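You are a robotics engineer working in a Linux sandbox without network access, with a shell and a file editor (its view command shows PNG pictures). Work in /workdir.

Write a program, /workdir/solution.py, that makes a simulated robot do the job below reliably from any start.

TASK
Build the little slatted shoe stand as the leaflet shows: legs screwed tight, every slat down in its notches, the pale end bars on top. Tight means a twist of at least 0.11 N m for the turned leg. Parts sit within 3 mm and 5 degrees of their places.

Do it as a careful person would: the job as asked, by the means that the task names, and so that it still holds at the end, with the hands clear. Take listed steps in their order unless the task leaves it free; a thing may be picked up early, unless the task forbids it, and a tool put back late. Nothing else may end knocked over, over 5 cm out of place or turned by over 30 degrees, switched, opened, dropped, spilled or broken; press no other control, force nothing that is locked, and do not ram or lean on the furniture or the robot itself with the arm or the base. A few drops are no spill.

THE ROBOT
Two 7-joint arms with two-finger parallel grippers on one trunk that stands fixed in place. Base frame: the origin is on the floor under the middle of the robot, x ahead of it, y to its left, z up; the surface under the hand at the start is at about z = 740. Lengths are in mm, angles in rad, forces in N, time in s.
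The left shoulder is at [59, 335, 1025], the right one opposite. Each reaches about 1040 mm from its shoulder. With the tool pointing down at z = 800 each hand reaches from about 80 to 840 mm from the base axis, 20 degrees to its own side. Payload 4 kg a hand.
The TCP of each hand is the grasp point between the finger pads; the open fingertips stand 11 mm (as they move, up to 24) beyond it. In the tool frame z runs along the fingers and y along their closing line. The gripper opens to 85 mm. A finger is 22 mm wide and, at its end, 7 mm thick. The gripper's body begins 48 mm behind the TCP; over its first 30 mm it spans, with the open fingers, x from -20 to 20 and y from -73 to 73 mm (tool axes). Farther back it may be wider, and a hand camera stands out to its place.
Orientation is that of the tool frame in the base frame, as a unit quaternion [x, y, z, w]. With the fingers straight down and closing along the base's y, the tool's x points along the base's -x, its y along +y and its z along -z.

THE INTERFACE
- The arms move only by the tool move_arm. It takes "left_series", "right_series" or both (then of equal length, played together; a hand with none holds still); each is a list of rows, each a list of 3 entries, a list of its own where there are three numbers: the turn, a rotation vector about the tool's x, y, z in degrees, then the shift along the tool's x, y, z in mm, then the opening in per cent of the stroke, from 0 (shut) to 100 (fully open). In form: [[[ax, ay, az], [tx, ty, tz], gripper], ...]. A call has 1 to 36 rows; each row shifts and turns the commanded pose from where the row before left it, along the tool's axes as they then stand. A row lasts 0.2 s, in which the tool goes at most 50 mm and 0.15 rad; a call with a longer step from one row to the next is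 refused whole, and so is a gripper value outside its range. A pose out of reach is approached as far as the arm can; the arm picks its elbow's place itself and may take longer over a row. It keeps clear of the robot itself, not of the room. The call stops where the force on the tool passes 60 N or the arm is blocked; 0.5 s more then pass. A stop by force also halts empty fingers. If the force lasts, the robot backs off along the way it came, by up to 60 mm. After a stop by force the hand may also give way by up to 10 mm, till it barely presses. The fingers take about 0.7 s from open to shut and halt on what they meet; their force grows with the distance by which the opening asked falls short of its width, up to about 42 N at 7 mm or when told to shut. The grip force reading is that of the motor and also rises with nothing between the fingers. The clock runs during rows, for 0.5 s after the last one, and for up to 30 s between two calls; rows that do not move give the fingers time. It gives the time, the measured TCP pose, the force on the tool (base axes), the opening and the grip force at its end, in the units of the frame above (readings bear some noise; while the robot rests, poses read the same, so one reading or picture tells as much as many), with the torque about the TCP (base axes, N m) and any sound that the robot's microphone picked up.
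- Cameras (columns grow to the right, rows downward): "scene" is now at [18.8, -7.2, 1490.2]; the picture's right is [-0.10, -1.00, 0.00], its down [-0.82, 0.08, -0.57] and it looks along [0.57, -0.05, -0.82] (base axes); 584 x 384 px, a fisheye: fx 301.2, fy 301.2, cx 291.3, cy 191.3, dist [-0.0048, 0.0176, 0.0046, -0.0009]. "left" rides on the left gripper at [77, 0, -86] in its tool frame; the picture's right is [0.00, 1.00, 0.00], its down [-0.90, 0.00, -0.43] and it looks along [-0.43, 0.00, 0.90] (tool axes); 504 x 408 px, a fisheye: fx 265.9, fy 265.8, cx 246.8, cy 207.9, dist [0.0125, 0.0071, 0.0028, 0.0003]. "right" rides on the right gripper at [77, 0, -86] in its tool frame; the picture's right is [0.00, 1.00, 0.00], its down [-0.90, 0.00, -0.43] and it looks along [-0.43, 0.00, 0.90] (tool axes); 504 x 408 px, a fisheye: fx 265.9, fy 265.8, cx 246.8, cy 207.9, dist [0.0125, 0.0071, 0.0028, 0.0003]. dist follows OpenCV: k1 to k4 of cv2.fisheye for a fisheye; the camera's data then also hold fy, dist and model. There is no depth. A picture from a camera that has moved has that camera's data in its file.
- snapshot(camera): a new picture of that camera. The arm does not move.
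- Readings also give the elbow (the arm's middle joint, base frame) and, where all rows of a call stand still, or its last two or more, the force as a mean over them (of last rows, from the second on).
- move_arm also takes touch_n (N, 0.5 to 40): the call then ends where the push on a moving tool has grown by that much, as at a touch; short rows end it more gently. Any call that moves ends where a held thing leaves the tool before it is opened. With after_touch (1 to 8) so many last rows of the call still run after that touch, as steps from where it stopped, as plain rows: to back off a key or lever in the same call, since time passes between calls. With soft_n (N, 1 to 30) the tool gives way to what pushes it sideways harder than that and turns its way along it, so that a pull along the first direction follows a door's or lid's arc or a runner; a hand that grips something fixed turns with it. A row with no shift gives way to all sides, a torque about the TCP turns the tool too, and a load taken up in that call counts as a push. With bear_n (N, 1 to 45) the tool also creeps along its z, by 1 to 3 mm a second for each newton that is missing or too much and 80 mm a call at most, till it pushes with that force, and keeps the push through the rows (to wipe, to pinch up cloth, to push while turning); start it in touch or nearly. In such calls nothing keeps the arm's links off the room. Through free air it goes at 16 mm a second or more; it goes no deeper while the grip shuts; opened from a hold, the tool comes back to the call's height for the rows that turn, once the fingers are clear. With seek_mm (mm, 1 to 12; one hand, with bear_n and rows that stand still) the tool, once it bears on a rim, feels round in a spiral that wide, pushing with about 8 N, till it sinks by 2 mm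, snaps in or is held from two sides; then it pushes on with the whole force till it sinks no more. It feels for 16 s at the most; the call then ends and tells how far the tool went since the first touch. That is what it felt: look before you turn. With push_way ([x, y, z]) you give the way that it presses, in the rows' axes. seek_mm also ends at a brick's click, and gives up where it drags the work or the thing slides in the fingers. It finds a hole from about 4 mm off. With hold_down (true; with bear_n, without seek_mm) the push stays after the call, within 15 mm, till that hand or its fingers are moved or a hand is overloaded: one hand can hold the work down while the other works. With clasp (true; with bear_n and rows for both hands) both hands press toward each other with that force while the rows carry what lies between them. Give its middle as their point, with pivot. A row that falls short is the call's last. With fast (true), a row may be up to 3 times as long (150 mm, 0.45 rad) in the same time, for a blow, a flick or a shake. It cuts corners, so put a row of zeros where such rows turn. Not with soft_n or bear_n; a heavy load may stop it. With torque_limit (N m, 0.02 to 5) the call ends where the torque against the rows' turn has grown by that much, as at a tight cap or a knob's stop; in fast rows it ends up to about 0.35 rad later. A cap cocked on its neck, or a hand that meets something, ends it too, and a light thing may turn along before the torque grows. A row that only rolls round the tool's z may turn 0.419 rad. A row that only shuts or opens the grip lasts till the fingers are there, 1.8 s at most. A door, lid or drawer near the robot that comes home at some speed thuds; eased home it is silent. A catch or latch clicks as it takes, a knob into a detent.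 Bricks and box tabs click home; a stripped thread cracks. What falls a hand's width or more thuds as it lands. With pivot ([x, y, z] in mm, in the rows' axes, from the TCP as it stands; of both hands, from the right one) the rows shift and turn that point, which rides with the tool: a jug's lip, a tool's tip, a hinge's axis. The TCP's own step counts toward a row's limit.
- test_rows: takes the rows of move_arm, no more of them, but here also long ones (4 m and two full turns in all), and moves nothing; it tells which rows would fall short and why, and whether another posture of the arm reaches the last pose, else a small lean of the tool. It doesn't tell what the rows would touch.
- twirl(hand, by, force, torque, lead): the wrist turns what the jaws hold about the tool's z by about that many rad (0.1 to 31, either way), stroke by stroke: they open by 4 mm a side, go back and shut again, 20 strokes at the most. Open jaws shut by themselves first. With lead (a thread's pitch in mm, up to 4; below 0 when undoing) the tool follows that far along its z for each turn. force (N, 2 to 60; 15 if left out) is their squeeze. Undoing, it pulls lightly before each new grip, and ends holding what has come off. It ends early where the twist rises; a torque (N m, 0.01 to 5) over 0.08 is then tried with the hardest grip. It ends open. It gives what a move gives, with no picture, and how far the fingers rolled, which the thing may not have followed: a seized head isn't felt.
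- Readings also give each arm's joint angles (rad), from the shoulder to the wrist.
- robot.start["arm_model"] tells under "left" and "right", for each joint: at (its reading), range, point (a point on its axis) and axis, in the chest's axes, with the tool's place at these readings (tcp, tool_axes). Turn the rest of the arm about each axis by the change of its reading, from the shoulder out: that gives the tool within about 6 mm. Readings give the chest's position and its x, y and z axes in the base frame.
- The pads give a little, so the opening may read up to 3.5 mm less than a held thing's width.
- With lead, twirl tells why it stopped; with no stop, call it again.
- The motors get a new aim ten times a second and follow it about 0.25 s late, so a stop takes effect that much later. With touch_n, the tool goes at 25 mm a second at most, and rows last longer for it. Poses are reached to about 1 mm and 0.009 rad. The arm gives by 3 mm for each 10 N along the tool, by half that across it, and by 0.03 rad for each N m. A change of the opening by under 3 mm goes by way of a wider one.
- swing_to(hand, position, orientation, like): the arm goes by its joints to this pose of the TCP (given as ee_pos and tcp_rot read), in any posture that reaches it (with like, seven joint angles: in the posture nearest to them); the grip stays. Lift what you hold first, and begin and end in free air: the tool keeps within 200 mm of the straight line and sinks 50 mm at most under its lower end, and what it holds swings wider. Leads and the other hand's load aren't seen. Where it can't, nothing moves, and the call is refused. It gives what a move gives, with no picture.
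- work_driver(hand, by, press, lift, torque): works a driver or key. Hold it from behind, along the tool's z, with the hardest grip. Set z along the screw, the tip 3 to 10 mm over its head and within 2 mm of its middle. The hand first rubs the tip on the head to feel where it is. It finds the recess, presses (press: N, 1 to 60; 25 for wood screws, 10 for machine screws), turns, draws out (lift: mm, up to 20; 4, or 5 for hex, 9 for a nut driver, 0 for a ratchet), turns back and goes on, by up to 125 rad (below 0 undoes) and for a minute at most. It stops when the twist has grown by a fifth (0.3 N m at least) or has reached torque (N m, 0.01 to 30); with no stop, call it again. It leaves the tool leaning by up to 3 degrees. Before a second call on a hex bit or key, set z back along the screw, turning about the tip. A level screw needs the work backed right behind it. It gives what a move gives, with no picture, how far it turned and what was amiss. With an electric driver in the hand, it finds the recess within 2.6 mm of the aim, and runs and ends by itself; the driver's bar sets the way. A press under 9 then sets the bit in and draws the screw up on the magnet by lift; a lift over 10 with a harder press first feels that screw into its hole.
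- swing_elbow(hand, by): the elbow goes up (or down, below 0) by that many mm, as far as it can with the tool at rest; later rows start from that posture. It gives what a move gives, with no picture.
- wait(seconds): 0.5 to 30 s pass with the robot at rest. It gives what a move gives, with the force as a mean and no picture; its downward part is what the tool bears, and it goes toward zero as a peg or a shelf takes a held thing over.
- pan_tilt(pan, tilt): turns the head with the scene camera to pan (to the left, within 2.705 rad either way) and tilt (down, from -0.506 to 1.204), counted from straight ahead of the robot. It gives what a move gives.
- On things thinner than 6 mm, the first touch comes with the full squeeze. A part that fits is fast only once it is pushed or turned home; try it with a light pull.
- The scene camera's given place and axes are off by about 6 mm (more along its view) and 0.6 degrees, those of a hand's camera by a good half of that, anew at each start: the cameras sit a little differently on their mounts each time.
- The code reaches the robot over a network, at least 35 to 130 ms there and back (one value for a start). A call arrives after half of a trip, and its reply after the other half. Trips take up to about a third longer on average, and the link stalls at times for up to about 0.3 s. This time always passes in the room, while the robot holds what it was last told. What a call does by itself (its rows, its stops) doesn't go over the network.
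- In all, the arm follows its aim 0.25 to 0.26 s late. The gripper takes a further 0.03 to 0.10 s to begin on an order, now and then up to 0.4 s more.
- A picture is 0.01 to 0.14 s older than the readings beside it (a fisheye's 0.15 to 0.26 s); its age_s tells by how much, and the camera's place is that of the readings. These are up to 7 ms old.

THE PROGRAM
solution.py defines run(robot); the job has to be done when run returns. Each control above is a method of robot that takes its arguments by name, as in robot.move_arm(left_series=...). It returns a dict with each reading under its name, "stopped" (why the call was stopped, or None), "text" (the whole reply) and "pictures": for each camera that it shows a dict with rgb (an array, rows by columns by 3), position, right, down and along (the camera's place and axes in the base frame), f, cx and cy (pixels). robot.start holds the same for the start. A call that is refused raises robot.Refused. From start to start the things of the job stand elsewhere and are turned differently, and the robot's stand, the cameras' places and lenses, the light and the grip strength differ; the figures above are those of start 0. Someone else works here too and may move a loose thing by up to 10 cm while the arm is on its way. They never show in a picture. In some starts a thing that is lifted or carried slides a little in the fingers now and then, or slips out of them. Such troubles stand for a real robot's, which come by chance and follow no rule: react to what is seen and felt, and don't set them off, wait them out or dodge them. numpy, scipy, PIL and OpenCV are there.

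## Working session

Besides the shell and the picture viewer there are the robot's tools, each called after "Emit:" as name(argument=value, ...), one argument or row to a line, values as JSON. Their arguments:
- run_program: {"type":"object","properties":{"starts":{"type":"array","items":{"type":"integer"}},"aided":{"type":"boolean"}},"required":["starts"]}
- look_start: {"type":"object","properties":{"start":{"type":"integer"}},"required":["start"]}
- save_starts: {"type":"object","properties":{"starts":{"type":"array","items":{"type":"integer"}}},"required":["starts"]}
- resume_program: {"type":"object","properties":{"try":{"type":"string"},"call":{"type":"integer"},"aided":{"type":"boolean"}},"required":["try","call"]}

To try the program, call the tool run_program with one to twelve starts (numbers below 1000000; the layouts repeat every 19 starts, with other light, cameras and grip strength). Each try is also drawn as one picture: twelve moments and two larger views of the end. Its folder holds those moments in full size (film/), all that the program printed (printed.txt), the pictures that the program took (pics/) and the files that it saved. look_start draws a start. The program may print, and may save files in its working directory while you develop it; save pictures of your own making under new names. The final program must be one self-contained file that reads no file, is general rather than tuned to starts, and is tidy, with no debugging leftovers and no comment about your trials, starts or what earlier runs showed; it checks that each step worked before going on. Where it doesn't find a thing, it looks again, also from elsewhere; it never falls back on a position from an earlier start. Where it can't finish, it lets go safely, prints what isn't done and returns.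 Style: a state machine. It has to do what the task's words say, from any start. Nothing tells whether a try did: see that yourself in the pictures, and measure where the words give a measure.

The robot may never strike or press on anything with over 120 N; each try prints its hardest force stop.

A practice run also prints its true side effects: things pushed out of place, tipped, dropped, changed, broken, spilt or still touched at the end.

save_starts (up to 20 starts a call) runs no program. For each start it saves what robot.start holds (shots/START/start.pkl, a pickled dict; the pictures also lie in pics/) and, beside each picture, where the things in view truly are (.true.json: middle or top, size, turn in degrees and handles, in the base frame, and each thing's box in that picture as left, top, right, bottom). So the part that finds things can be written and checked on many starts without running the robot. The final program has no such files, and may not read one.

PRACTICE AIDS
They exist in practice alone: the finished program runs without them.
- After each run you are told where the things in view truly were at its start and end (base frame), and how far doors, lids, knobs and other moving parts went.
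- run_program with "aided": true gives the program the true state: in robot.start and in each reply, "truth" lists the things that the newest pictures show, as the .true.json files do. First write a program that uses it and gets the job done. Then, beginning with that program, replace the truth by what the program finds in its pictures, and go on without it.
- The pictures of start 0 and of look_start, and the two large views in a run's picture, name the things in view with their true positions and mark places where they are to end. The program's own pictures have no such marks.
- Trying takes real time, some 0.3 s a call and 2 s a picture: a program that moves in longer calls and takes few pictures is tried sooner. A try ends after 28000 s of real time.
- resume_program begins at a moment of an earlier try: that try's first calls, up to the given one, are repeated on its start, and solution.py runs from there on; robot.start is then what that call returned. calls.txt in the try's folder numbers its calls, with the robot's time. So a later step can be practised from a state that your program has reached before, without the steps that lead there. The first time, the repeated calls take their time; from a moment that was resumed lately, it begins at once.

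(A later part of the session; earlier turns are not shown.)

View /workdir/view/m.png

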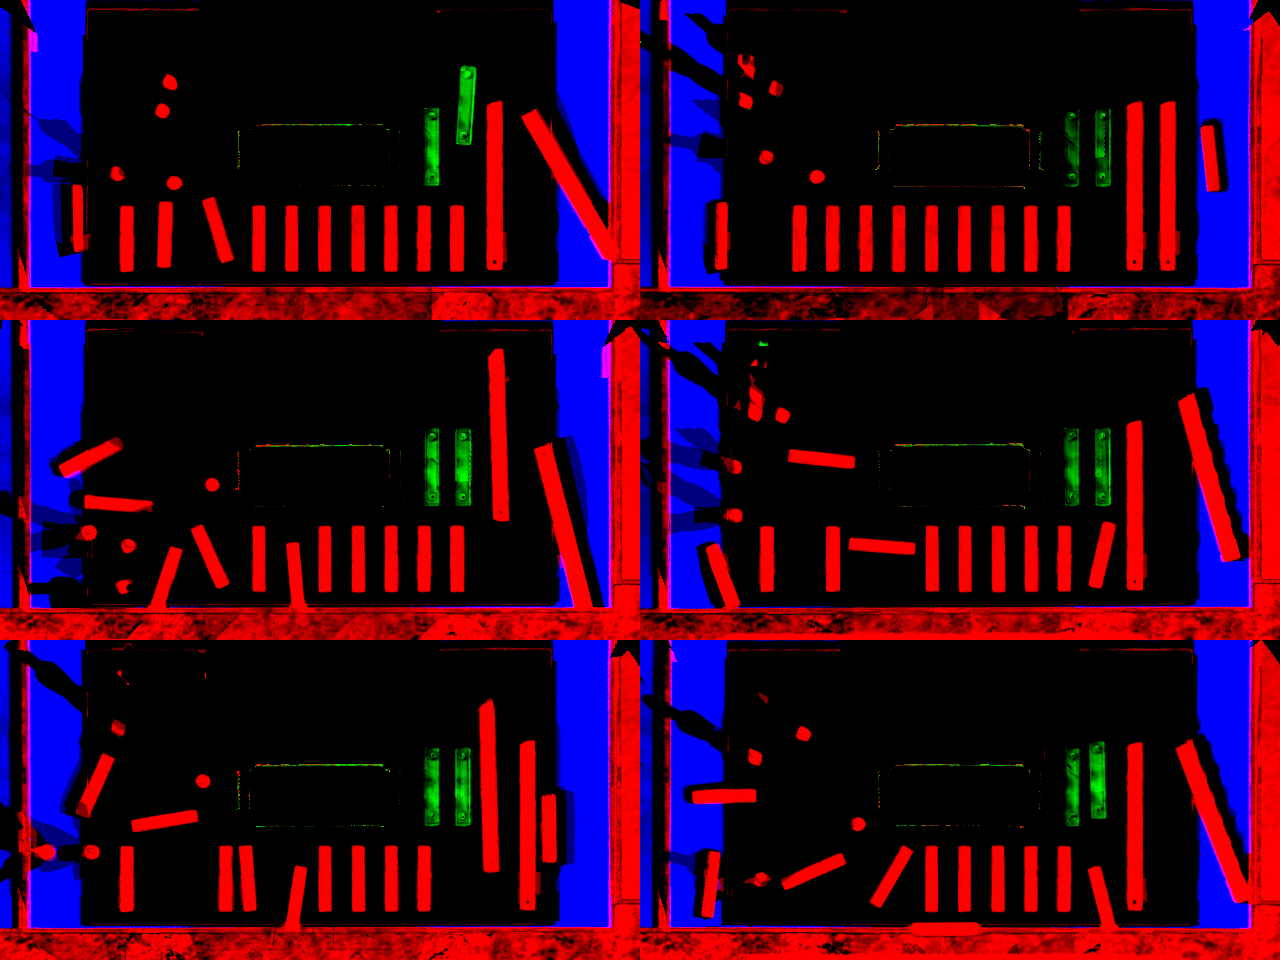

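```bash
cd /workdir && ls -la . src dev runs | head -120 && cat src/a_geometry.py
```

```text
.:
total 44
drwxr-xr-x  9 agent agent 4096 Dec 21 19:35 .
drwxr-xr-x 22 root  root  4096 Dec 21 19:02 ..
drwxr-xr-x  2 agent agent 4096 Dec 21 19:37 dev
drwxr-xr-x  2 agent agent 4096 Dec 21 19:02 pics
drwxr-xr-x 12 agent agent 4096 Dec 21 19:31 runs
drwxr-xr-x 21 agent agent 4096 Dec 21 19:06 shots
-rw-r--r--  1 agent agent 4602 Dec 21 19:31 solution.py
drwxr-xr-x  2 agent agent 4096 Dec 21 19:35 src
drwxr-xr-x  3 agent agent 4096 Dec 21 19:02 start0
drwxr-xr-x  2 agent agent 4096 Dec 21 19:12 view

dev:
total 112
drwxr-xr-x 2 agent agent 4096 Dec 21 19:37 .
drwxr-xr-x 9 agent agent 4096 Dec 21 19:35 ..
-rw-r--r-- 1 agent agent 2326 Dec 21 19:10 base.py
-rw-r--r-- 1 agent agent 3313 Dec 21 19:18 base2.py
-rw-r--r-- 1 agent agent  619 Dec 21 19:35 cal0.pkl
-rw-r--r-- 1 agent agent  619 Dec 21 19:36 cal11.pkl
-rw-r--r-- 1 agent agent  619 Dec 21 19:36 cal14.pkl
-rw-r--r-- 1 agent agent  619 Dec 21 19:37 cal15.pkl
-rw-r--r-- 1 agent agent  619 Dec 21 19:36 cal5.pkl
-rw-r--r-- 1 agent agent  619 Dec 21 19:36 cal8.pkl
-rw-r--r-- 1 agent agent 2189 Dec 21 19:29 col.py
-rw-r--r-- 1 agent agent  757 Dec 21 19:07 e1.py
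-rw-r--r-- 1 agent agent 1520 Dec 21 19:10 e2.py
-rw-r--r-- 1 agent agent 1563 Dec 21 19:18 e3.py
-rw-r--r-- 1 agent agent 1632 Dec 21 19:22 e4.py
-rw-r--r-- 1 agent agent 1289 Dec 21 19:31 e5.py
-rw-r--r-- 1 agent agent 1141 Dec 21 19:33 g1.py
-rw-r--r-- 1 agent agent 1720 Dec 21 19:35 lib.py
-rw-r--r-- 1 agent agent 1152 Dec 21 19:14 m2.py
-rw-r--r-- 1 agent agent 2724 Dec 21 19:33 m3.py
-rw-r--r-- 1 agent agent  914 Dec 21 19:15 m4.py
-rw-r--r-- 1 agent agent 1567 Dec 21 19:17 m5.py
-rw-r--r-- 1 agent agent 3445 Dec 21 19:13 m_frame.py
-rw-r--r-- 1 agent agent 1061 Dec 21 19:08 mont.py
-rw-r--r-- 1 agent agent 1248 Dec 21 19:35 t1.py
-rw-r--r-- 1 agent agent 5643 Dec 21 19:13 tk.py
-rw-r--r-- 1 agent agent  471 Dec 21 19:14 x0.pkl

runs:
total 48
drwxr-xr-x 12 agent agent 4096 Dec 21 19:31 .
drwxr-xr-x  9 agent agent 4096 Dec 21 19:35 ..
drwxr-xr-x  4 agent agent 4096 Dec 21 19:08 002_start0
drwxr-xr-x  4 agent agent 4096 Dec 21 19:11 003_start0
drwxr-xr-x  4 agent agent 4096 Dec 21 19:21 004_start0
drwxr-xr-x  4 agent agent 4096 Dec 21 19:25 005_start0
drwxr-xr-x  4 agent agent 4096 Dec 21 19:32 006_start0
drwxr-xr-x  4 agent agent 4096 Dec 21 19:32 006_start11
drwxr-xr-x  4 agent agent 4096 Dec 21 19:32 006_start14
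drwxr-xr-x  4 agent agent 4096 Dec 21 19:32 006_start15
drwxr-xr-x  4 agent agent 4096 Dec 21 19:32 006_start5
drwxr-xr-x  4 agent agent 4096 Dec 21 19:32 006_start8

src:
total 40
drwxr-xr-x 2 agent agent  4096 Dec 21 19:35 .
drwxr-xr-x 9 agent agent  4096 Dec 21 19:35 ..
-rw-r--r-- 1 agent agent 12468 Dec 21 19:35 a_geometry.py
-rw-r--r-- 1 agent agent 15753 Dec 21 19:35 b_vision.py
"""Builds the little slatted shoe stand with two arms.

The hand cameras are calibrated on the base frame. Every part is found by its colour and measured
by fitting its edges to the pictures: on the table, in the hand and on the stand. A state machine
then works through the leaflet: lower slats, legs, rails, upper slats, end bars.

Lengths are in mm and angles in rad. A pose is a 4 x 4 matrix. A part's x runs along it and its z
points up; a leg's z is its axis. Poses of the stand's places are counted from the base frame, whose
origin is in its middle, level with the tops of its rails.
"""
import itertools
from dataclasses import dataclass, field

import cv2
import numpy as np
from scipy.spatial.transform import Rotation

deg = np.radians
norm = np.linalg.norm

TABLE_Z = 740.0
MAT_THICKNESS = 9.0
STUD_X, STUD_Y = 150.0, 60.0        # places of the studs, and so of the legs
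BLOCK_TOP, STUD_TOP = 2.0, 14.0     # heights over the frame's origin
FRAME_HEIGHT = 38.0                 # of that origin over the mat
LEG_SHOULDER, LEG_LENGTH = 117.0, 159.0
NOTCH_DEPTH = 5.0


# ------------------------------------------------------------------------------------------ poses

def pose(x=0.0, y=0.0, z=0.0, yaw=0.0, pitch=0.0, roll=0.0):
    result = np.eye(4)
    result[:3, :3] = Rotation.from_euler("ZYX", [yaw, pitch, roll]).as_matrix()
    result[:3, 3] = x, y, z
    return result


def from_twist(twist):
    result = np.eye(4)
    result[:3, :3] = Rotation.from_rotvec(twist[3:]).as_matrix()
    result[:3, 3] = twist[:3]
    return result


def to_twist(T):
    return np.r_[T[:3, 3], Rotation.from_matrix(T[:3, :3]).as_rotvec()]


def inverse(T):
    result = np.eye(4)
    result[:3, :3] = T[:3, :3].T
    result[:3, 3] = -T[:3, :3].T @ T[:3, 3]
    return result


def apply(T, points):
    return np.asarray(points, float) @ T[:3, :3].T + T[:3, 3]


def shifted(T, x=0.0, y=0.0, z=0.0):
    """The pose moved along the base's axes."""
    result = T.copy()
    result[:3, 3] += x, y, z
    return result


def yaw_of(T):
    return np.arctan2(T[1, 0], T[0, 0])


def tilt_of(T):
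    return np.arccos(np.clip(T[2, 2], -1, 1))


def unit(vectors):
    return vectors / np.maximum(norm(vectors, axis=-1, keepdims=True), 1e-9)


def box(x0, x1, y0, y1, z0, z1):
    return np.sort(np.array([[x0, y0, z0], [x1, y1, z1]], float), axis=0)


def ray_hits(eye, points, boxes, limit=1.0, shrink=0.15):
    """Tells which rays from the eye meet a box before `limit` times the way to their point."""
    way = points - eye
    way = np.where(np.abs(way) < 1e-9, 1e-9, way)[:, None]
    low, high = (boxes[:, 0] + shrink - eye) / way, (boxes[:, 1] - shrink - eye) / way
    enter, leave = np.minimum(low, high).max(-1), np.maximum(low, high).min(-1)
    return ((enter < leave) & (enter < limit) & (leave > 0)).any(1)


def box_distance(points, boxes):
    """Signed distance from each point to each box."""
    out = np.abs(points[:, None] - boxes.mean(1)) - (boxes[:, 1] - boxes[:, 0]) / 2
    return norm(np.maximum(out, 0), axis=-1) + np.minimum(out.max(-1), 0)


def box_skin(boxes, step):
    """Points on the faces of the boxes."""
    clouds = []
    for low, high in boxes:
        axes = [np.linspace(a, b, int(np.ceil((b - a) / step)) + 1) for a, b in zip(low, high)]
        grid = np.stack(np.meshgrid(*axes), -1).reshape(-1, 3)
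        clouds.append(grid[((grid == low) | (grid == high)).any(1)])
    return np.vstack(clouds)


# ----------------------------------------------------------------------------------------- shapes

def line(start, end, count):
    """Edge samples, each a point and a direction, along a straight edge."""
    start, end = np.array(start, float), np.array(end, float)
    share = (np.arange(count)[:, None] + 1) / (count + 1)
    return np.hstack([start + share * (end - start), np.tile(unit(end - start), (count, 1))])


def ring(x, y, z, radius, count):
    angle = np.arange(count) * 2 * np.pi / count
    cos, sin = np.cos(angle), np.sin(angle)
    return np.c_[x + radius * cos, y + radius * sin, z + 0 * cos, -sin, cos, 0 * cos]


def cuboid_edges(a, b, c, counts):
    edges = []
    for s, t in itertools.product((-1, 1), repeat=2):
        edges += [line((-a, s * b, t * c), (a, s * b, t * c), counts[0]),
                  line((s * a, -b, t * c), (s * a, b, t * c), counts[1]),
                  line((s * a, t * b, -c), (s * a, t * b, c), counts[2])]
    return edges


def notched_beam(half_length, outer, inner, top, notches):
    """Edges and boxes of a beam whose notches open toward its side at y = inner."""
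    back, floor, bottom = outer + 7.6 * np.sign(inner - outer), top - NOTCH_DEPTH, top - 21.8
    edges = [line((-half_length, y, z), (half_length, y, z), 40)
             for y, z in ((outer, top), (outer, bottom), (inner, bottom))]
    boxes = [box(-half_length, half_length, outer, inner, bottom, floor),
             box(-half_length, half_length, outer, back, bottom, top)]
    ends = np.r_[-half_length, np.c_[notches - 14, notches + 14].ravel(), half_length]
    for x0, x1 in ends.reshape(-1, 2):
        edges.append(line((x0, inner, top), (x1, inner, top), int((x1 - x0) / 5)))
        boxes.append(box(x0, x1, outer, inner, bottom, top))
    for x0, x1 in ends[1:-1].reshape(-1, 2):
        edges.append(line((x0, inner, floor), (x1, inner, floor), 5))
        for z in (top, floor):
            edges += [line((x0, inner, z), (x0, back, z), 4), line((x1, inner, z), (x1, back, z), 4),
                      line((x0, back, z), (x1, back, z), 5)]
    return edges, boxes


class Shape:
    """A thing made of boxes: its edges for the cameras and its bulk for the clearances."""

    def __init__(self, name, colour, edges, boxes, bulk=None, flips=((0, 0),)):
        self.name, self.colour = name, colour
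        self.edges, self.boxes = np.vstack(edges), np.array(boxes)
        self.bulk = self.boxes if bulk is None else np.array(bulk)
        self.half = (self.bulk[:, 1].max(0) - self.bulk[:, 0].min(0)) / 2
        self.skin = box_skin(self.bulk, 7.0)
        self.flips = [pose(yaw=deg(yaw), roll=deg(roll)) for yaw, roll in flips]

    def outline(self, eye):
        """The edge samples that an eye at this place in the shape's frame sees."""
        return self.edges[~ray_hits(eye, self.edges[:, :3], self.boxes)]

    def covers(self, eye, points):
        return ray_hits(eye, points, self.boxes, limit=np.inf, shrink=0.0)


class Turned(Shape):
    """A thing turned about its z, given by its radius at each height."""

    def __init__(self, name, colour, profile, rims, sides, bulk):
        self.heights, self.radii = np.array(profile, float).T
        self.sides = np.array(sides, float)
        rings = [ring(0, 0, z, self.radius(z), count) for z, count in rims]
        super().__init__(name, colour, rings, bulk, bulk)
        self.skin = np.vstack([ring(0, 0, z, self.radius(z), 10)[:, :3]
                               for z in np.linspace(0, self.heights[-1], 20)])

    def radius(self, z):
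        return np.interp(z, self.heights, self.radii, left=0.0, right=0.0)

    def pierced(self, eye, points, distances, depth):
        path = points[:, None] + unit(eye - points)[:, None] * distances[:, None]
        return (norm(path[..., :2], axis=-1) < self.radius(path[..., 2]) - depth).any(1)

    def outline(self, eye):
        z, radius = self.sides, self.radius(self.sides)
        slope = (self.radius(z + 1) - self.radius(z - 1)) / 2
        cosine = (radius + slope * (eye[2] - z)) / max(norm(eye[:2]), 1e-6)
        samples = [self.edges]
        for side in (-1, 1):
            angle = np.arctan2(eye[1], eye[0]) + side * np.arccos(np.clip(cosine, -1, 1))
            points = np.c_[radius * np.cos(angle), radius * np.sin(angle), z]
            along = unit(np.cross(np.c_[np.cos(angle), np.sin(angle), -slope], eye - points))
            samples.append(np.hstack([points, along])[np.abs(cosine) < 1])
        samples = np.vstack(samples)
        return samples[~self.pierced(eye, samples[:, :3], np.arange(1.5, 160, 3.0), 0.2)]

    def covers(self, eye, points):
        return self.pierced(eye, points, np.arange(-160, 160, 3.0), 0.0)


def make_frame():
    edges, boxes, bulk = [], [], []
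    for s in (-1, 1):
        beam = notched_beam(STUD_X - 17.3, s * (STUD_Y + 14.85), s * (STUD_Y - 14.85), 0.0, LOWER_NOTCHES)
        edges, boxes = edges + beam[0], boxes + beam[1]
        edges += [line((s * STUD_X + side, -42.7, z), (s * STUD_X + side, 42.7, z), 14)
                  for side in (-11.85, 11.85) for z in (0.0, -21.8)]
        boxes.append(box(s * STUD_X - 11.85, s * STUD_X + 11.85, -STUD_Y, STUD_Y, -21.8, 0))
        bulk += [box(-STUD_X, STUD_X, s * (STUD_Y - 15), s * (STUD_Y + 15), -22, 0), boxes[-1]]
    for x, y in STUDS:
        corners = [(x + i * 17.3, y + j * 17.3, BLOCK_TOP) for i, j in ((1, 1), (1, -1), (-1, -1), (-1, 1))]
        edges += [line(corners[i], corners[i - 1], 6) for i in range(4)] + [ring(x, y, STUD_TOP, 3.9, 8)]
        boxes.append(box(x - 17.3, x + 17.3, y - 17.3, y + 17.3, -24, BLOCK_TOP))
        bulk += [box(x - 17.5, x + 17.5, y - 17.5, y + 17.5, -FRAME_HEIGHT, BLOCK_TOP),
                 box(x - 4, x + 4, y - 4, y + 4, BLOCK_TOP, STUD_TOP)]
    return Shape("frame", "red", edges, boxes, bulk)


def make_rail():
    edges, boxes = notched_beam(166.9, -14.8, 14.8, 10.9, UPPER_NOTCHES)
    for s in (-1, 1):
        edges += [line((s * 166.9, -14.8, z), (s * 166.9, 14.8, z), 6) for z in (-10.9, 10.9)]
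        edges.append(ring(s * STUD_X, 0, 10.9, 6.5, 14))
    return Shape("rail", "red", edges, boxes, [box(-167, 167, -15, 15, -11, 11)])


def make_leg():
    profile = [(0, 14), (11, 14), (13, 11.5), (17, 13.2), (22, 10.5), (30, 11.8), (40, 13.4), (50, 14.4),
               (60, 14.8), (70, 14.4), (80, 13.2), (90, 11.4), (95, 10.5), (99, 13.2), (104, 11.5), (105, 14),
               (LEG_SHOULDER, 14), (LEG_SHOULDER + 0.01, 5.5), (155, 5.5), (LEG_LENGTH, 3.8)]
    rims = [(0, 28), (LEG_SHOULDER, 28), (LEG_LENGTH, 10)]
    sides = np.r_[3, 7, np.arange(32, 90, 4), 108, 111, 114, np.arange(122, 154, 4)]
    bulk = [box(-14, 14, -14, 14, 0, LEG_SHOULDER), box(-5.5, 5.5, -5.5, 5.5, LEG_SHOULDER, LEG_LENGTH)]
    return Turned("leg", "red", profile, rims, sides, bulk)


def make_leaflet():
    """The tent card as a staircase, counted from the middle of its front edge."""
    return [box(0.57 * z, 305 - 0.57 * z, -213, 213, z, z + 15) for z in range(0, 270, 15)]


LOWER_NOTCHES = 50.0 * (np.arange(5) - 2)
UPPER_NOTCHES = 44.0 * (np.arange(6) - 2.5)
STUDS = [(x, y) for y in (STUD_Y, -STUD_Y) for x in (-STUD_X, STUD_X)]
EITHER_WAY = ((0, 0), (180, 0), (0, 180), (180, 180))

FRAME, RAIL, LEG = make_frame(), make_rail(), make_leg()
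SLAT = Shape("slat", "red", cuboid_edges(66.3, 12.8, 6.6, (24, 7, 2)), [box(-66.3, 66.3, -12.8, 12.8, -6.6, 6.6)],
             [box(-66.5, 66.5, -13, 13, -7, 7)], EITHER_WAY)
BAR = Shape("end bar", "pale",
            cuboid_edges(76.85, 13.8, 6.25, (26, 7, 2))
            + [ring(x, 0, z, 6.45, 14) for x in (-STUD_Y, STUD_Y) for z in (-6.25, 6.25)],
            [box(-76.85, 76.85, -13.8, 13.8, -6.25, 6.25)], [box(-77, 77, -14, 14, -6.5, 6.5)], EITHER_WAY)
LEAFLET = Shape("leaflet", None, [np.zeros((0, 6))], make_leaflet())


@dataclass(eq=False)
class Thing:
    shape: Shape
    pose: np.ndarray

    @property
    def middle(self):
        return apply(self.pose, (0, 0, LEG_LENGTH / 2 if self.shape is LEG else 0))


def fingertip(width):
    """How far the fingertips stand beyond the TCP at this opening."""
    return np.interp(width, [14, 26, 36, 45, 60, 85], [24.2, 23.9, 22.9, 21.8, 18.9, 10.8])


def finger_boxes(width):
    tip, half = fingertip(width), width / 2
    return np.array([part for s in (-1, 1) for part in (
        box(-11, 11, s * half, s * (half + 7.2), tip - 19, tip),
        box(-11, 11, s * half, s * (half + 14), tip - 38, tip - 19),
        box(-19, 19, s * half, s * (half + 30), tip - 60, tip - 36),
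        box(-20, 20, s * min(half, 22), s * 73, -80, tip - 58))] + [box(-38, 38, -45, 45, -150, -68)])


def hand_boxes(width):
    """Fingers, body, camera and wrist in the tool frame."""
    return np.vstack([finger_boxes(width), [box(-20, 20, -30, 30, -80, -48), box(-43, 43, -73, 73, -150, -78),
                                            box(20, 105, -25, 25, -115, -62), box(0, 90, -48, 48, -200, -135),
                                            box(-48, 48, -48, 48, -350, -150)]])
```

```bash
cd /workdir && cat src/b_vision.py && cat dev/lib.py dev/t1.py
```

```text
# ----------------------------------------------------------------------------------------- vision

def ramp(values, low, high):
    return np.clip((values - low) / (high - low), 0, 1)


def sample(image, pixels):
    """The image at these pixels, given as an array of any shape that ends in (column, row)."""
    flat = pixels.reshape(-1, 2).astype(np.float32)
    padded = np.vstack([flat, np.zeros((-len(flat) % 512, 2), np.float32)]).reshape(-1, 512, 2)
    values = cv2.remap(image, padded, None, cv2.INTER_CUBIC, borderMode=cv2.BORDER_REPLICATE)
    return values.reshape(-1, *image.shape[2:])[:len(flat)].reshape(pixels.shape[:-1] + image.shape[2:])


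class View:
    """A picture with its camera. The colour maps are taken relative to the mat's colour in it."""

    def __init__(self, picture, camera, mount, mat_points, tool=None, width=None):
        self.camera, self.tool, self.width = camera, tool, width
        self.rgb = np.asarray(picture["rgb"])[..., :3]
        self.focal = np.array([picture["f"], picture["fy"]])
        self.centre = np.array([picture["cx"], picture["cy"]])
        self.dist = np.asarray(picture["dist"], float)
        self.stated = np.eye(4)
        axes = np.array([picture["right"], picture["down"], picture["along"]], float).T
        self.stated[:3, :3] = Rotation.from_matrix(axes).as_matrix()
        self.stated[:3, 3] = picture["position"]
        self.set_mount(mount)
        self.map_colours(mat_points)

    def set_mount(self, mount):
        """Takes the camera's offset from its stated place, and marks what the fingers hide."""
        self.pose = self.stated @ mount
        self.eye = self.pose[:3, 3]
        rows, columns = np.indices(self.rgb.shape[:2])
        blind = (np.hypot(columns - self.centre[0], rows - self.centre[1]) > 1.08 * self.focal[0]).astype(np.uint8)
        if self.tool is not None:
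            for part in finger_boxes(self.width):
                pixels = self.project(apply(self.tool, box_skin([part], 15.0)))
                cv2.fillConvexPoly(blind, cv2.convexHull(pixels.round().astype(np.int32)), 1)
        blind[[0, -1]] = blind[:, [0, -1]] = 1
        self.clear = cv2.dilate(blind, np.ones((7, 7), np.uint8)) == 0

    def map_colours(self, mat_points):
        logs = np.log(cv2.GaussianBlur(self.rgb.astype(np.float32), (0, 0), 0.8) + 4)
        tints = np.dstack([logs[..., 0] - logs[..., 1], logs[..., 1] - logs[..., 2], logs[..., 1]])
        pixels = self.project(mat_points)
        seen = sample(tints, pixels[self.shows(pixels)]) if self.shows(pixels).sum() > 50 else tints[::8, ::8]
        seen = seen.reshape(-1, 3)
        tan = (seen[:, 1] > 0.12) & (seen[:, 0] > 0.05) & (seen[:, 0] < seen[:, 1] + 0.15)
        seen = seen[tan] if tan.sum() > 20 else seen
        mat = np.median(seen, axis=0)
        for reach in (0.12, 0.08, 0.05):
            near = norm(seen[:, :2] - mat[:2], axis=1) < reach
            mat = np.median(seen[near], axis=0) if near.any() else mat
        redness, yellowness, light = np.moveaxis(tints - mat, -1, 0)
        glare = ramp(-yellowness, 0.09, 0.17) * ramp(redness - 0.6 * yellowness, -0.1, -0.02)
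        red = np.maximum(ramp(redness - 0.3 * np.maximum(yellowness, 0), 0.08, 0.2), glare)
        teal = ramp(-redness, 0.2, 0.35) * (1 - red)
        pale = ramp(yellowness + 0.5 * redness + 0.15 * np.clip(light, 0, 0.3), 0.08, 0.18) * (1 - red)
        self.maps = {"red": red, "pale": pale, "teal": teal,
                     "mat": 1 - ramp(np.hypot(redness, yellowness), 0.08, 0.16),
                     "rgb": self.rgb.astype(np.float32) * np.float32(140 / np.exp(mat[2]))}

    def project(self, points):
        local = (points - self.eye) @ self.pose[:3, :3]
        radius = np.maximum(np.hypot(local[..., 0], local[..., 1]), 1e-9)
        angle = np.arctan2(radius, local[..., 2])
        bent = angle * np.polyval(np.r_[self.dist[::-1], 1], np.minimum(angle, 1.6) ** 2)
        return local[..., :2] * (bent / radius)[..., None] * self.focal + self.centre

    def shows(self, pixels):
        height, width = self.clear.shape
        return self.clear[np.clip(pixels[..., 1], 0, height - 1).astype(int),
                          np.clip(pixels[..., 0], 0, width - 1).astype(int)]

    def hidden(self, points, things):
        result = np.zeros(len(points), bool)
        for thing in things:
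            back = inverse(thing.pose)
            result |= ray_hits(apply(back, self.eye), apply(back, points), thing.shape.bulk, 0.995, -1.0)
        return result

    def shadow(self, things):
        """The part of the picture that shows neither the fingers nor these things."""
        blind = np.zeros(self.clear.shape, np.uint8)
        for thing in things:
            for part in thing.shape.bulk:
                pixels = self.project(apply(thing.pose, box_skin([part], 40.0)))
                cv2.fillConvexPoly(blind, cv2.convexHull(pixels.round().astype(np.int32)), 1)
        return self.clear & (cv2.dilate(blind, np.ones((3, 3), np.uint8)) == 0)


@dataclass
class Edges:
    """A shape's visible edge samples in one view."""
    local: np.ndarray       # points in the shape's frame
    points: np.ndarray      # and in the base frame
    pixels: np.ndarray
    normals: np.ndarray     # across the edge, in the picture
    inward: np.ndarray      # on the silhouette, 1 or -1 as the normal points into the shape or out; else 0
    crowded: np.ndarray     # another edge runs close beside it


def visible_edges(view, shape, T, others=()):
    eye = apply(inverse(T), view.eye)
    samples = shape.outline(eye)
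    points = apply(T, samples[:, :3])
    keep = view.shows(view.project(points))
    keep[keep] = ~view.hidden(points[keep], others)
    local, along, points = samples[keep, :3], samples[keep, 3:], points[keep]
    pixels = view.project(points)
    tangents = unit(view.project(apply(T, local + 0.5 * along)) - pixels)
    normals = np.c_[tangents[:, 1], -tangents[:, 0]]
    across = unit(np.cross(along, local - eye)) * 0.7
    sense = np.sign(((view.project(apply(T, local + across)) - pixels) * normals).sum(1))
    inward = sense * (shape.covers(eye, local + across).astype(int) - shape.covers(eye, local - across))
    gap = normals @ pixels.T - (normals * pixels).sum(1)[:, None]
    run = tangents @ pixels.T - (tangents * pixels).sum(1)[:, None]
    apart = norm(np.cross(local[None] - local[:, None], along[:, None]), axis=-1) > 3.5
    crowded = ((np.abs(gap) < 2.5) & (np.abs(run) < 4) & apart & (np.abs(tangents @ tangents.T) > 0.9)).any(1)
    return Edges(local, points, pixels, normals, inward, crowded)


def find_edges(view, edges, channel, reach):
    """Searches along each normal; gives the offset to the edge in pixels and how sure that is (0 to 1)."""
    if len(edges.pixels) == 0:
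        return np.zeros(0), np.zeros(0)
    steps = np.arange(-reach - 1, reach + 1.01, 0.5)
    tangents = edges.normals[:, ::-1] * (1, -1)
    pixels = edges.pixels[:, None] + steps[:, None] * edges.normals[:, None]
    profile = np.mean([sample(view.maps[channel], pixels + side * tangents[:, None]) for side in (-1.2, 0, 1.2)], 0)
    change = profile[:, 2:] - profile[:, :-2]
    if channel == "rgb":
        slope = norm(change, axis=-1) / 20 * np.where(edges.crowded & (edges.inward == 0), 0, 1)[:, None]
    else:
        slope = change * edges.inward[:, None] / 0.25
    steps, middle = steps[2:-2], slope[:, 1:-1]
    peaks = (middle >= slope[:, :-2]) & (middle > slope[:, 2:]) & view.shows(pixels[:, 2:-2])
    merit = np.where(peaks, np.clip(middle, 0, 1.5) * np.exp(-0.5 * (steps / (0.6 * reach)) ** 2), 0)
    best, row = merit.argmax(1), np.arange(len(merit))
    before, peak, after = (slope[row, best + k] for k in range(3))
    offset = steps[best] + 0.25 * np.clip((before - after) / np.minimum(before - 2 * peak + after, -1e-6), -1, 1)
    return offset, np.where(merit[row, best] > 0, ramp(peak, 0.2, 0.7), 0)


def edge_gradient(view, edges):
    """Pixels along its normal that each sample moves for a millimetre along each axis of the base."""
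    moved = view.project(edges.points[:, None] + 0.1 * np.eye(3)) - edges.pixels[:, None]
    return (moved * edges.normals[:, None]).sum(-1) / 0.1


def twist_rows(T, points, gradient):
    """The same for a twist of the frame T, which carries the points."""
    local = gradient @ T[:3, :3]
    return np.hstack([local, np.cross(apply(inverse(T), points), local)])


def robust_solve(rows, offsets, sureness, scale, stiffness, drift):
    """The least squares step with Cauchy weights, pulled back toward where the search began."""
    step = np.zeros(rows.shape[1])
    for width in (4 * scale, 2 * scale, scale, scale):
        weights = sureness / (1 + ((offsets - rows @ step) / width) ** 2) / (2 * scale) ** 2
        normal = rows.T @ (rows * weights[:, None]) + np.diag(stiffness)
        step = np.linalg.solve(normal, rows.T @ (weights * offsets) - stiffness * drift)
    return step, normal


def slack(shift, turn):
    """How far a pose may be off, in mm and degrees, as one number or one for each of its axes."""
    return np.r_[np.broadcast_to(shift, 3), deg(np.broadcast_to(turn, 3))]


COARSE = (("colour", 10), ("colour", 6), ("colour", 4), ("rgb", 3), ("rgb", 2), ("rgb", 2))
FINE = (("rgb", 4), ("rgb", 3), ("rgb", 2), ("rgb", 2))


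@dataclass
class Fit:
    pose: np.ndarray
    score: float = 0.0      # share of the visible edges that were found in their place
    count: int = 0          # visible edge samples
    spread: np.ndarray = field(default_factory=lambda: np.full(6, np.inf))

    def good(self, score=0.6, count=30):
        return self.score >= score and self.count >= count


def fit(views, shape, guess, freedom, others=(), passes=COARSE):
    """Moves the shape from the guess until its edges lie on those of the pictures."""
    T = guess
    for channel, reach in passes:
        rows, offsets, sureness, judged = [], [], [], []
        for view in views:
            edges = visible_edges(view, shape, T, others)
            offset, sure = find_edges(view, edges, shape.colour if channel == "colour" else channel, reach)
            rows.append(twist_rows(T, edges.points, edge_gradient(view, edges)))
            offsets.append(offset)
            sureness.append(sure)
            judged.append(~edges.crowded | (edges.inward != 0))
        rows, offsets, sureness, judged = (np.concatenate(each) for each in (rows, offsets, sureness, judged))
        if judged.sum() < 8:
            return Fit(T)
        step, normal = robust_solve(rows, offsets, sureness, reach / 5, freedom ** -2.0, to_twist(inverse(guess) @ T))
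        T = T @ from_twist(step)
    found = sureness * (1 - ramp(np.abs(offsets - rows @ step), 0.7, 1.4))
    return Fit(T, found[judged].mean(), int(judged.sum()), np.sqrt(np.diag(np.linalg.inv(normal))))


def calibrate(views, frame, others):
    """Fits the frame and each hand camera's offset on its mount to views from many sides."""
    cameras = sorted({view.camera for view in views})
    mounts = {camera: np.eye(4) for camera in cameras}
    freedom = np.r_[slack((30, 30, 5), (0.01, 0.01, 10)), np.tile(slack(4, 0.5), len(cameras))]
    for channel, reach in (("red", 12), ("red", 8), ("red", 5), ("rgb", 3), ("rgb", 3), ("rgb", 2), ("rgb", 2)):
        rows, offsets, sureness = [], [], []
        for view in views:
            edges = visible_edges(view, FRAME, frame, others)
            gradient = edge_gradient(view, edges)
            block = np.zeros((len(gradient), len(freedom)))
            column = 6 + 6 * cameras.index(view.camera)
            block[:, :6] = twist_rows(frame, edges.points, gradient)
            block[:, column:column + 6] = -twist_rows(view.pose, edges.points, gradient)
            offset, sure = find_edges(view, edges, channel, reach)
            rows.append(block)
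            offsets.append(offset)
            sureness.append(sure)
        drift = np.r_[np.zeros(6), np.concatenate([to_twist(mounts[camera]) for camera in cameras])]
        step, _ = robust_solve(np.vstack(rows), np.concatenate(offsets), np.concatenate(sureness), reach / 5,
                               freedom ** -2.0, drift)
        frame = frame @ from_twist(step[:6])
        for i, camera in enumerate(cameras):
            mounts[camera] = mounts[camera] @ from_twist(step[6 + 6 * i:12 + 6 * i])
        for view in views:
            view.set_mount(mounts[view.camera])
    return frame, mounts


class Chart:
    """A grid over the table into which the views' colour maps are drawn from above."""

    def __init__(self, low, high, cell):
        self.low, self.cell = np.array(low, float), cell
        self.grid = np.stack(np.meshgrid(*[np.arange(a, b, cell) for a, b in zip(low, high)], indexing="ij"), -1)

    def layers(self, views, masks, channel, z):
        """The colour map of each view at height z; NaN where that view can't tell."""
        points = np.dstack([self.grid, np.full(self.grid.shape[:2], z)])
        result = []
        for view, mask in zip(views, masks):
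            pixels = view.project(points).astype(np.float32)
            seen = cv2.remap(mask.astype(np.uint8), pixels, None, cv2.INTER_NEAREST) > 0
            seen &= norm(points[..., :2] - view.eye[:2], axis=-1) < 1.7 * (view.eye[2] - z)
            result.append(np.where(seen, cv2.remap(view.maps[channel], pixels, None, cv2.INTER_LINEAR), np.nan))
        return np.array(result, np.float32)

    def hull(self, views, masks, channel, z):
        """Where the views agree that the colour fills that place."""
        layers = np.sort(self.layers(views, masks, channel, z), axis=0)
        count = (~np.isnan(layers)).sum(0)
        lenient = np.take_along_axis(layers, (count[None] >= 4).astype(int), 0)[0]
        return np.nan_to_num((layers[0] + lenient) / 2)

    def matches(self, image, terms, floor, limit, turns=60):
        """Places (x, y, yaw) where a template fits; a term is (weight, length, width, x, y) of a patch."""
        size = int(np.ceil(np.hypot(*image.shape))) + 20
        best, best_yaw = np.full(image.shape, -1, np.float32), np.zeros(image.shape)
        for yaw in np.arange(turns) * np.pi / turns:
            turn = cv2.getRotationMatrix2D((image.shape[1] / 2, image.shape[0] / 2), -np.degrees(yaw), 1)
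            turn[:, 2] += (size - np.array(image.shape[::-1])) / 2
            turned, merit = cv2.warpAffine(image, turn, (size, size)), 0
            for weight, length, width, x, y in terms:
                mean = cv2.blur(turned, (int(width / self.cell) | 1, int(length / self.cell) | 1))
                merit = merit + weight * np.roll(mean, (-round(x / self.cell), -round(y / self.cell)), (0, 1))
            merit = cv2.warpAffine(merit, turn, image.shape[::-1], flags=cv2.INTER_LINEAR | cv2.WARP_INVERSE_MAP)
            best_yaw[merit > best] = yaw
            best = np.maximum(best, merit)
        found = []
        while len(found) < limit and best.max() > floor:
            cell = np.unravel_index(best.argmax(), best.shape)
            found.append((*self.grid[cell], best_yaw[cell]))
            local = (self.grid - self.grid[cell]) @ pose(yaw=best_yaw[cell])[:2, :2]
            best[(np.abs(local[..., 0]) < 0.45 * terms[0][1] + 8) & (np.abs(local[..., 1]) < 16)] = -1
        return found


def stick_template(length, width):
    return [(1.0, length - 8, width - 8, 0, 0)] + [term for s in (-1, 1) for term in (
        (-0.3, length, 6, 0, s * (width / 2 + 6)), (-0.2, 8, width, s * (length / 2 + 8), 0))]


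FRAME_TEMPLATE = [(0.5, 320, 22, 0, STUD_Y), (0.5, 320, 22, 0, -STUD_Y), (0.25, 18, 130, STUD_X, 0),
                  (0.25, 18, 130, -STUD_X, 0), (-0.8, 240, 50, 0, 0), (-0.2, 14, 130, 185, 0),
                  (-0.2, 14, 130, -185, 0)]


import sys,glob,pickle,json,time
sys.path.insert(0,'/workdir/dev')
for f in sorted(glob.glob('/workdir/src/*.py')): exec(compile(open(f).read(),f,'exec'))
np.set_printoptions(precision=2,suppress=True,linewidth=200)
def save(name,im):
    if im.dtype!=np.uint8: im=(np.clip(np.nan_to_num(im),0,1)*255).astype(np.uint8)
    cv2.imwrite('/workdir/view/'+name,cv2.cvtColor(im,cv2.COLOR_RGB2BGR) if im.ndim==3 else im)
def zoom(im,k): return cv2.resize(im,None,fx=k,fy=k,interpolation=cv2.INTER_CUBIC)
MP=np.stack(np.meshgrid(np.arange(300,750,12.),np.arange(-450,450,12.),[749.]),-1).reshape(-1,3)
def views_of(run,mounts=None):
    log=pickle.load(open(f'/workdir/runs/{run}/log.pkl','rb')); last={}; out=[]
    for n,kw,r in log:
        last.update(r)
        if n=='snapshot':
            c=kw['camera']; T=w=None
            if c!='scene':
                T=np.eye(4); T[:3,:3]=Rotation.from_quat(last[c+'_tcp_rot']).as_matrix(); T[:3,3]=last[c+'_ee_pos']; w=last[c+'_width']
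            out.append(View(r['pictures'][c],c,(mounts or {}).get(c,np.eye(4)),MP,T,w))
    return out,log
def truth(i):
    seen={}
    for c in ['scene','left','right']:
        for t in json.load(open(f'/workdir/shots/{i%19}/pics/000_{c}.true.json'))['things']: seen[tuple(t['centre'])]=t
    return list(seen.values())
def overlay(v,things,k=2,im=None,col=(0,255,0),others=()):
    im=zoom(v.rgb,k) if im is None else im
    for t in things:
        e=visible_edges(v,t.shape,t.pose,others)
        for u in e.pixels: cv2.circle(im,(int((u[0]+.5)*k*4-2),int((u[1]+.5)*k*4-2)),4,col,-1,cv2.LINE_AA,2)
    return im
def ps(T): return '%.1f %.1f %.1f | %.1f %.1f %.1f'%(*T[:3,3],*Rotation.from_matrix(T[:3,:3]).as_euler('ZYX',degrees=True))
from lib import *
from col import FR
import lib; save=lib.save
out=[]
for i in (0,5,8,11,14,15):
    V,log=views_of(f'006_start{i}'); t0=time.time()
    ch=Chart((250,-450),(900,450),3.0); s=V[0]
    x,y,yaw=ch.matches(ch.hull([s],[s.clear],'red',785),FRAME_TEMPLATE,0.5,1)[0]
    f=fit([s],FRAME,pose(x,y,787,yaw),slack((20,20,.01),(.01,.01,5)),passes=COARSE[1:4]); t1=time.time()
    cal=V[5:10]+V[14:19]
    F,m=calibrate(cal,f.pose,[]); t2=time.time()
    for v in V[1:]: v.set_mount(m[v.camera])
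    print(i,FR[i],'coarse',ps(f.pose),'%.2f'%f.score,'cal',ps(F),{k:(to_twist(v)*[1,1,1,57.3,57.3,57.3]) for k,v in m.items()},'%.1f %.1f'%(t1-t0,t2-t1))
    fs=[fit([v],FRAME,F,slack((5,5,3),(.01,.01,2)),passes=FINE) for v in V[1:]]
    print('   ',np.array([g.score for g in fs]),np.array([norm(g.pose[:3,3]-F[:3,3]) for g in fs]))
    pickle.dump((F,m),open(f'/workdir/dev/cal{i}.pkl','wb'))
    ch=Chart(F[:2,3]-(340,640),F[:2,3]+(300,640),2.0); H=V[1:]
    fr=Thing(FRAME,F); lf=Thing(LEAFLET,pose(F[0,3]+87,F[1,3],749))
    M=[v.shadow([fr,lf]) for v in H]
    im=np.dstack([ch.hull(H,M,'red',756),ch.hull(H,M,'pale',756),ch.hull(H,M,'teal',740)]); out.append(im[::-1,::-1])
save('m.png',np.vstack([np.hstack(out[j:j+2]) for j in (0,2,4)]))
```

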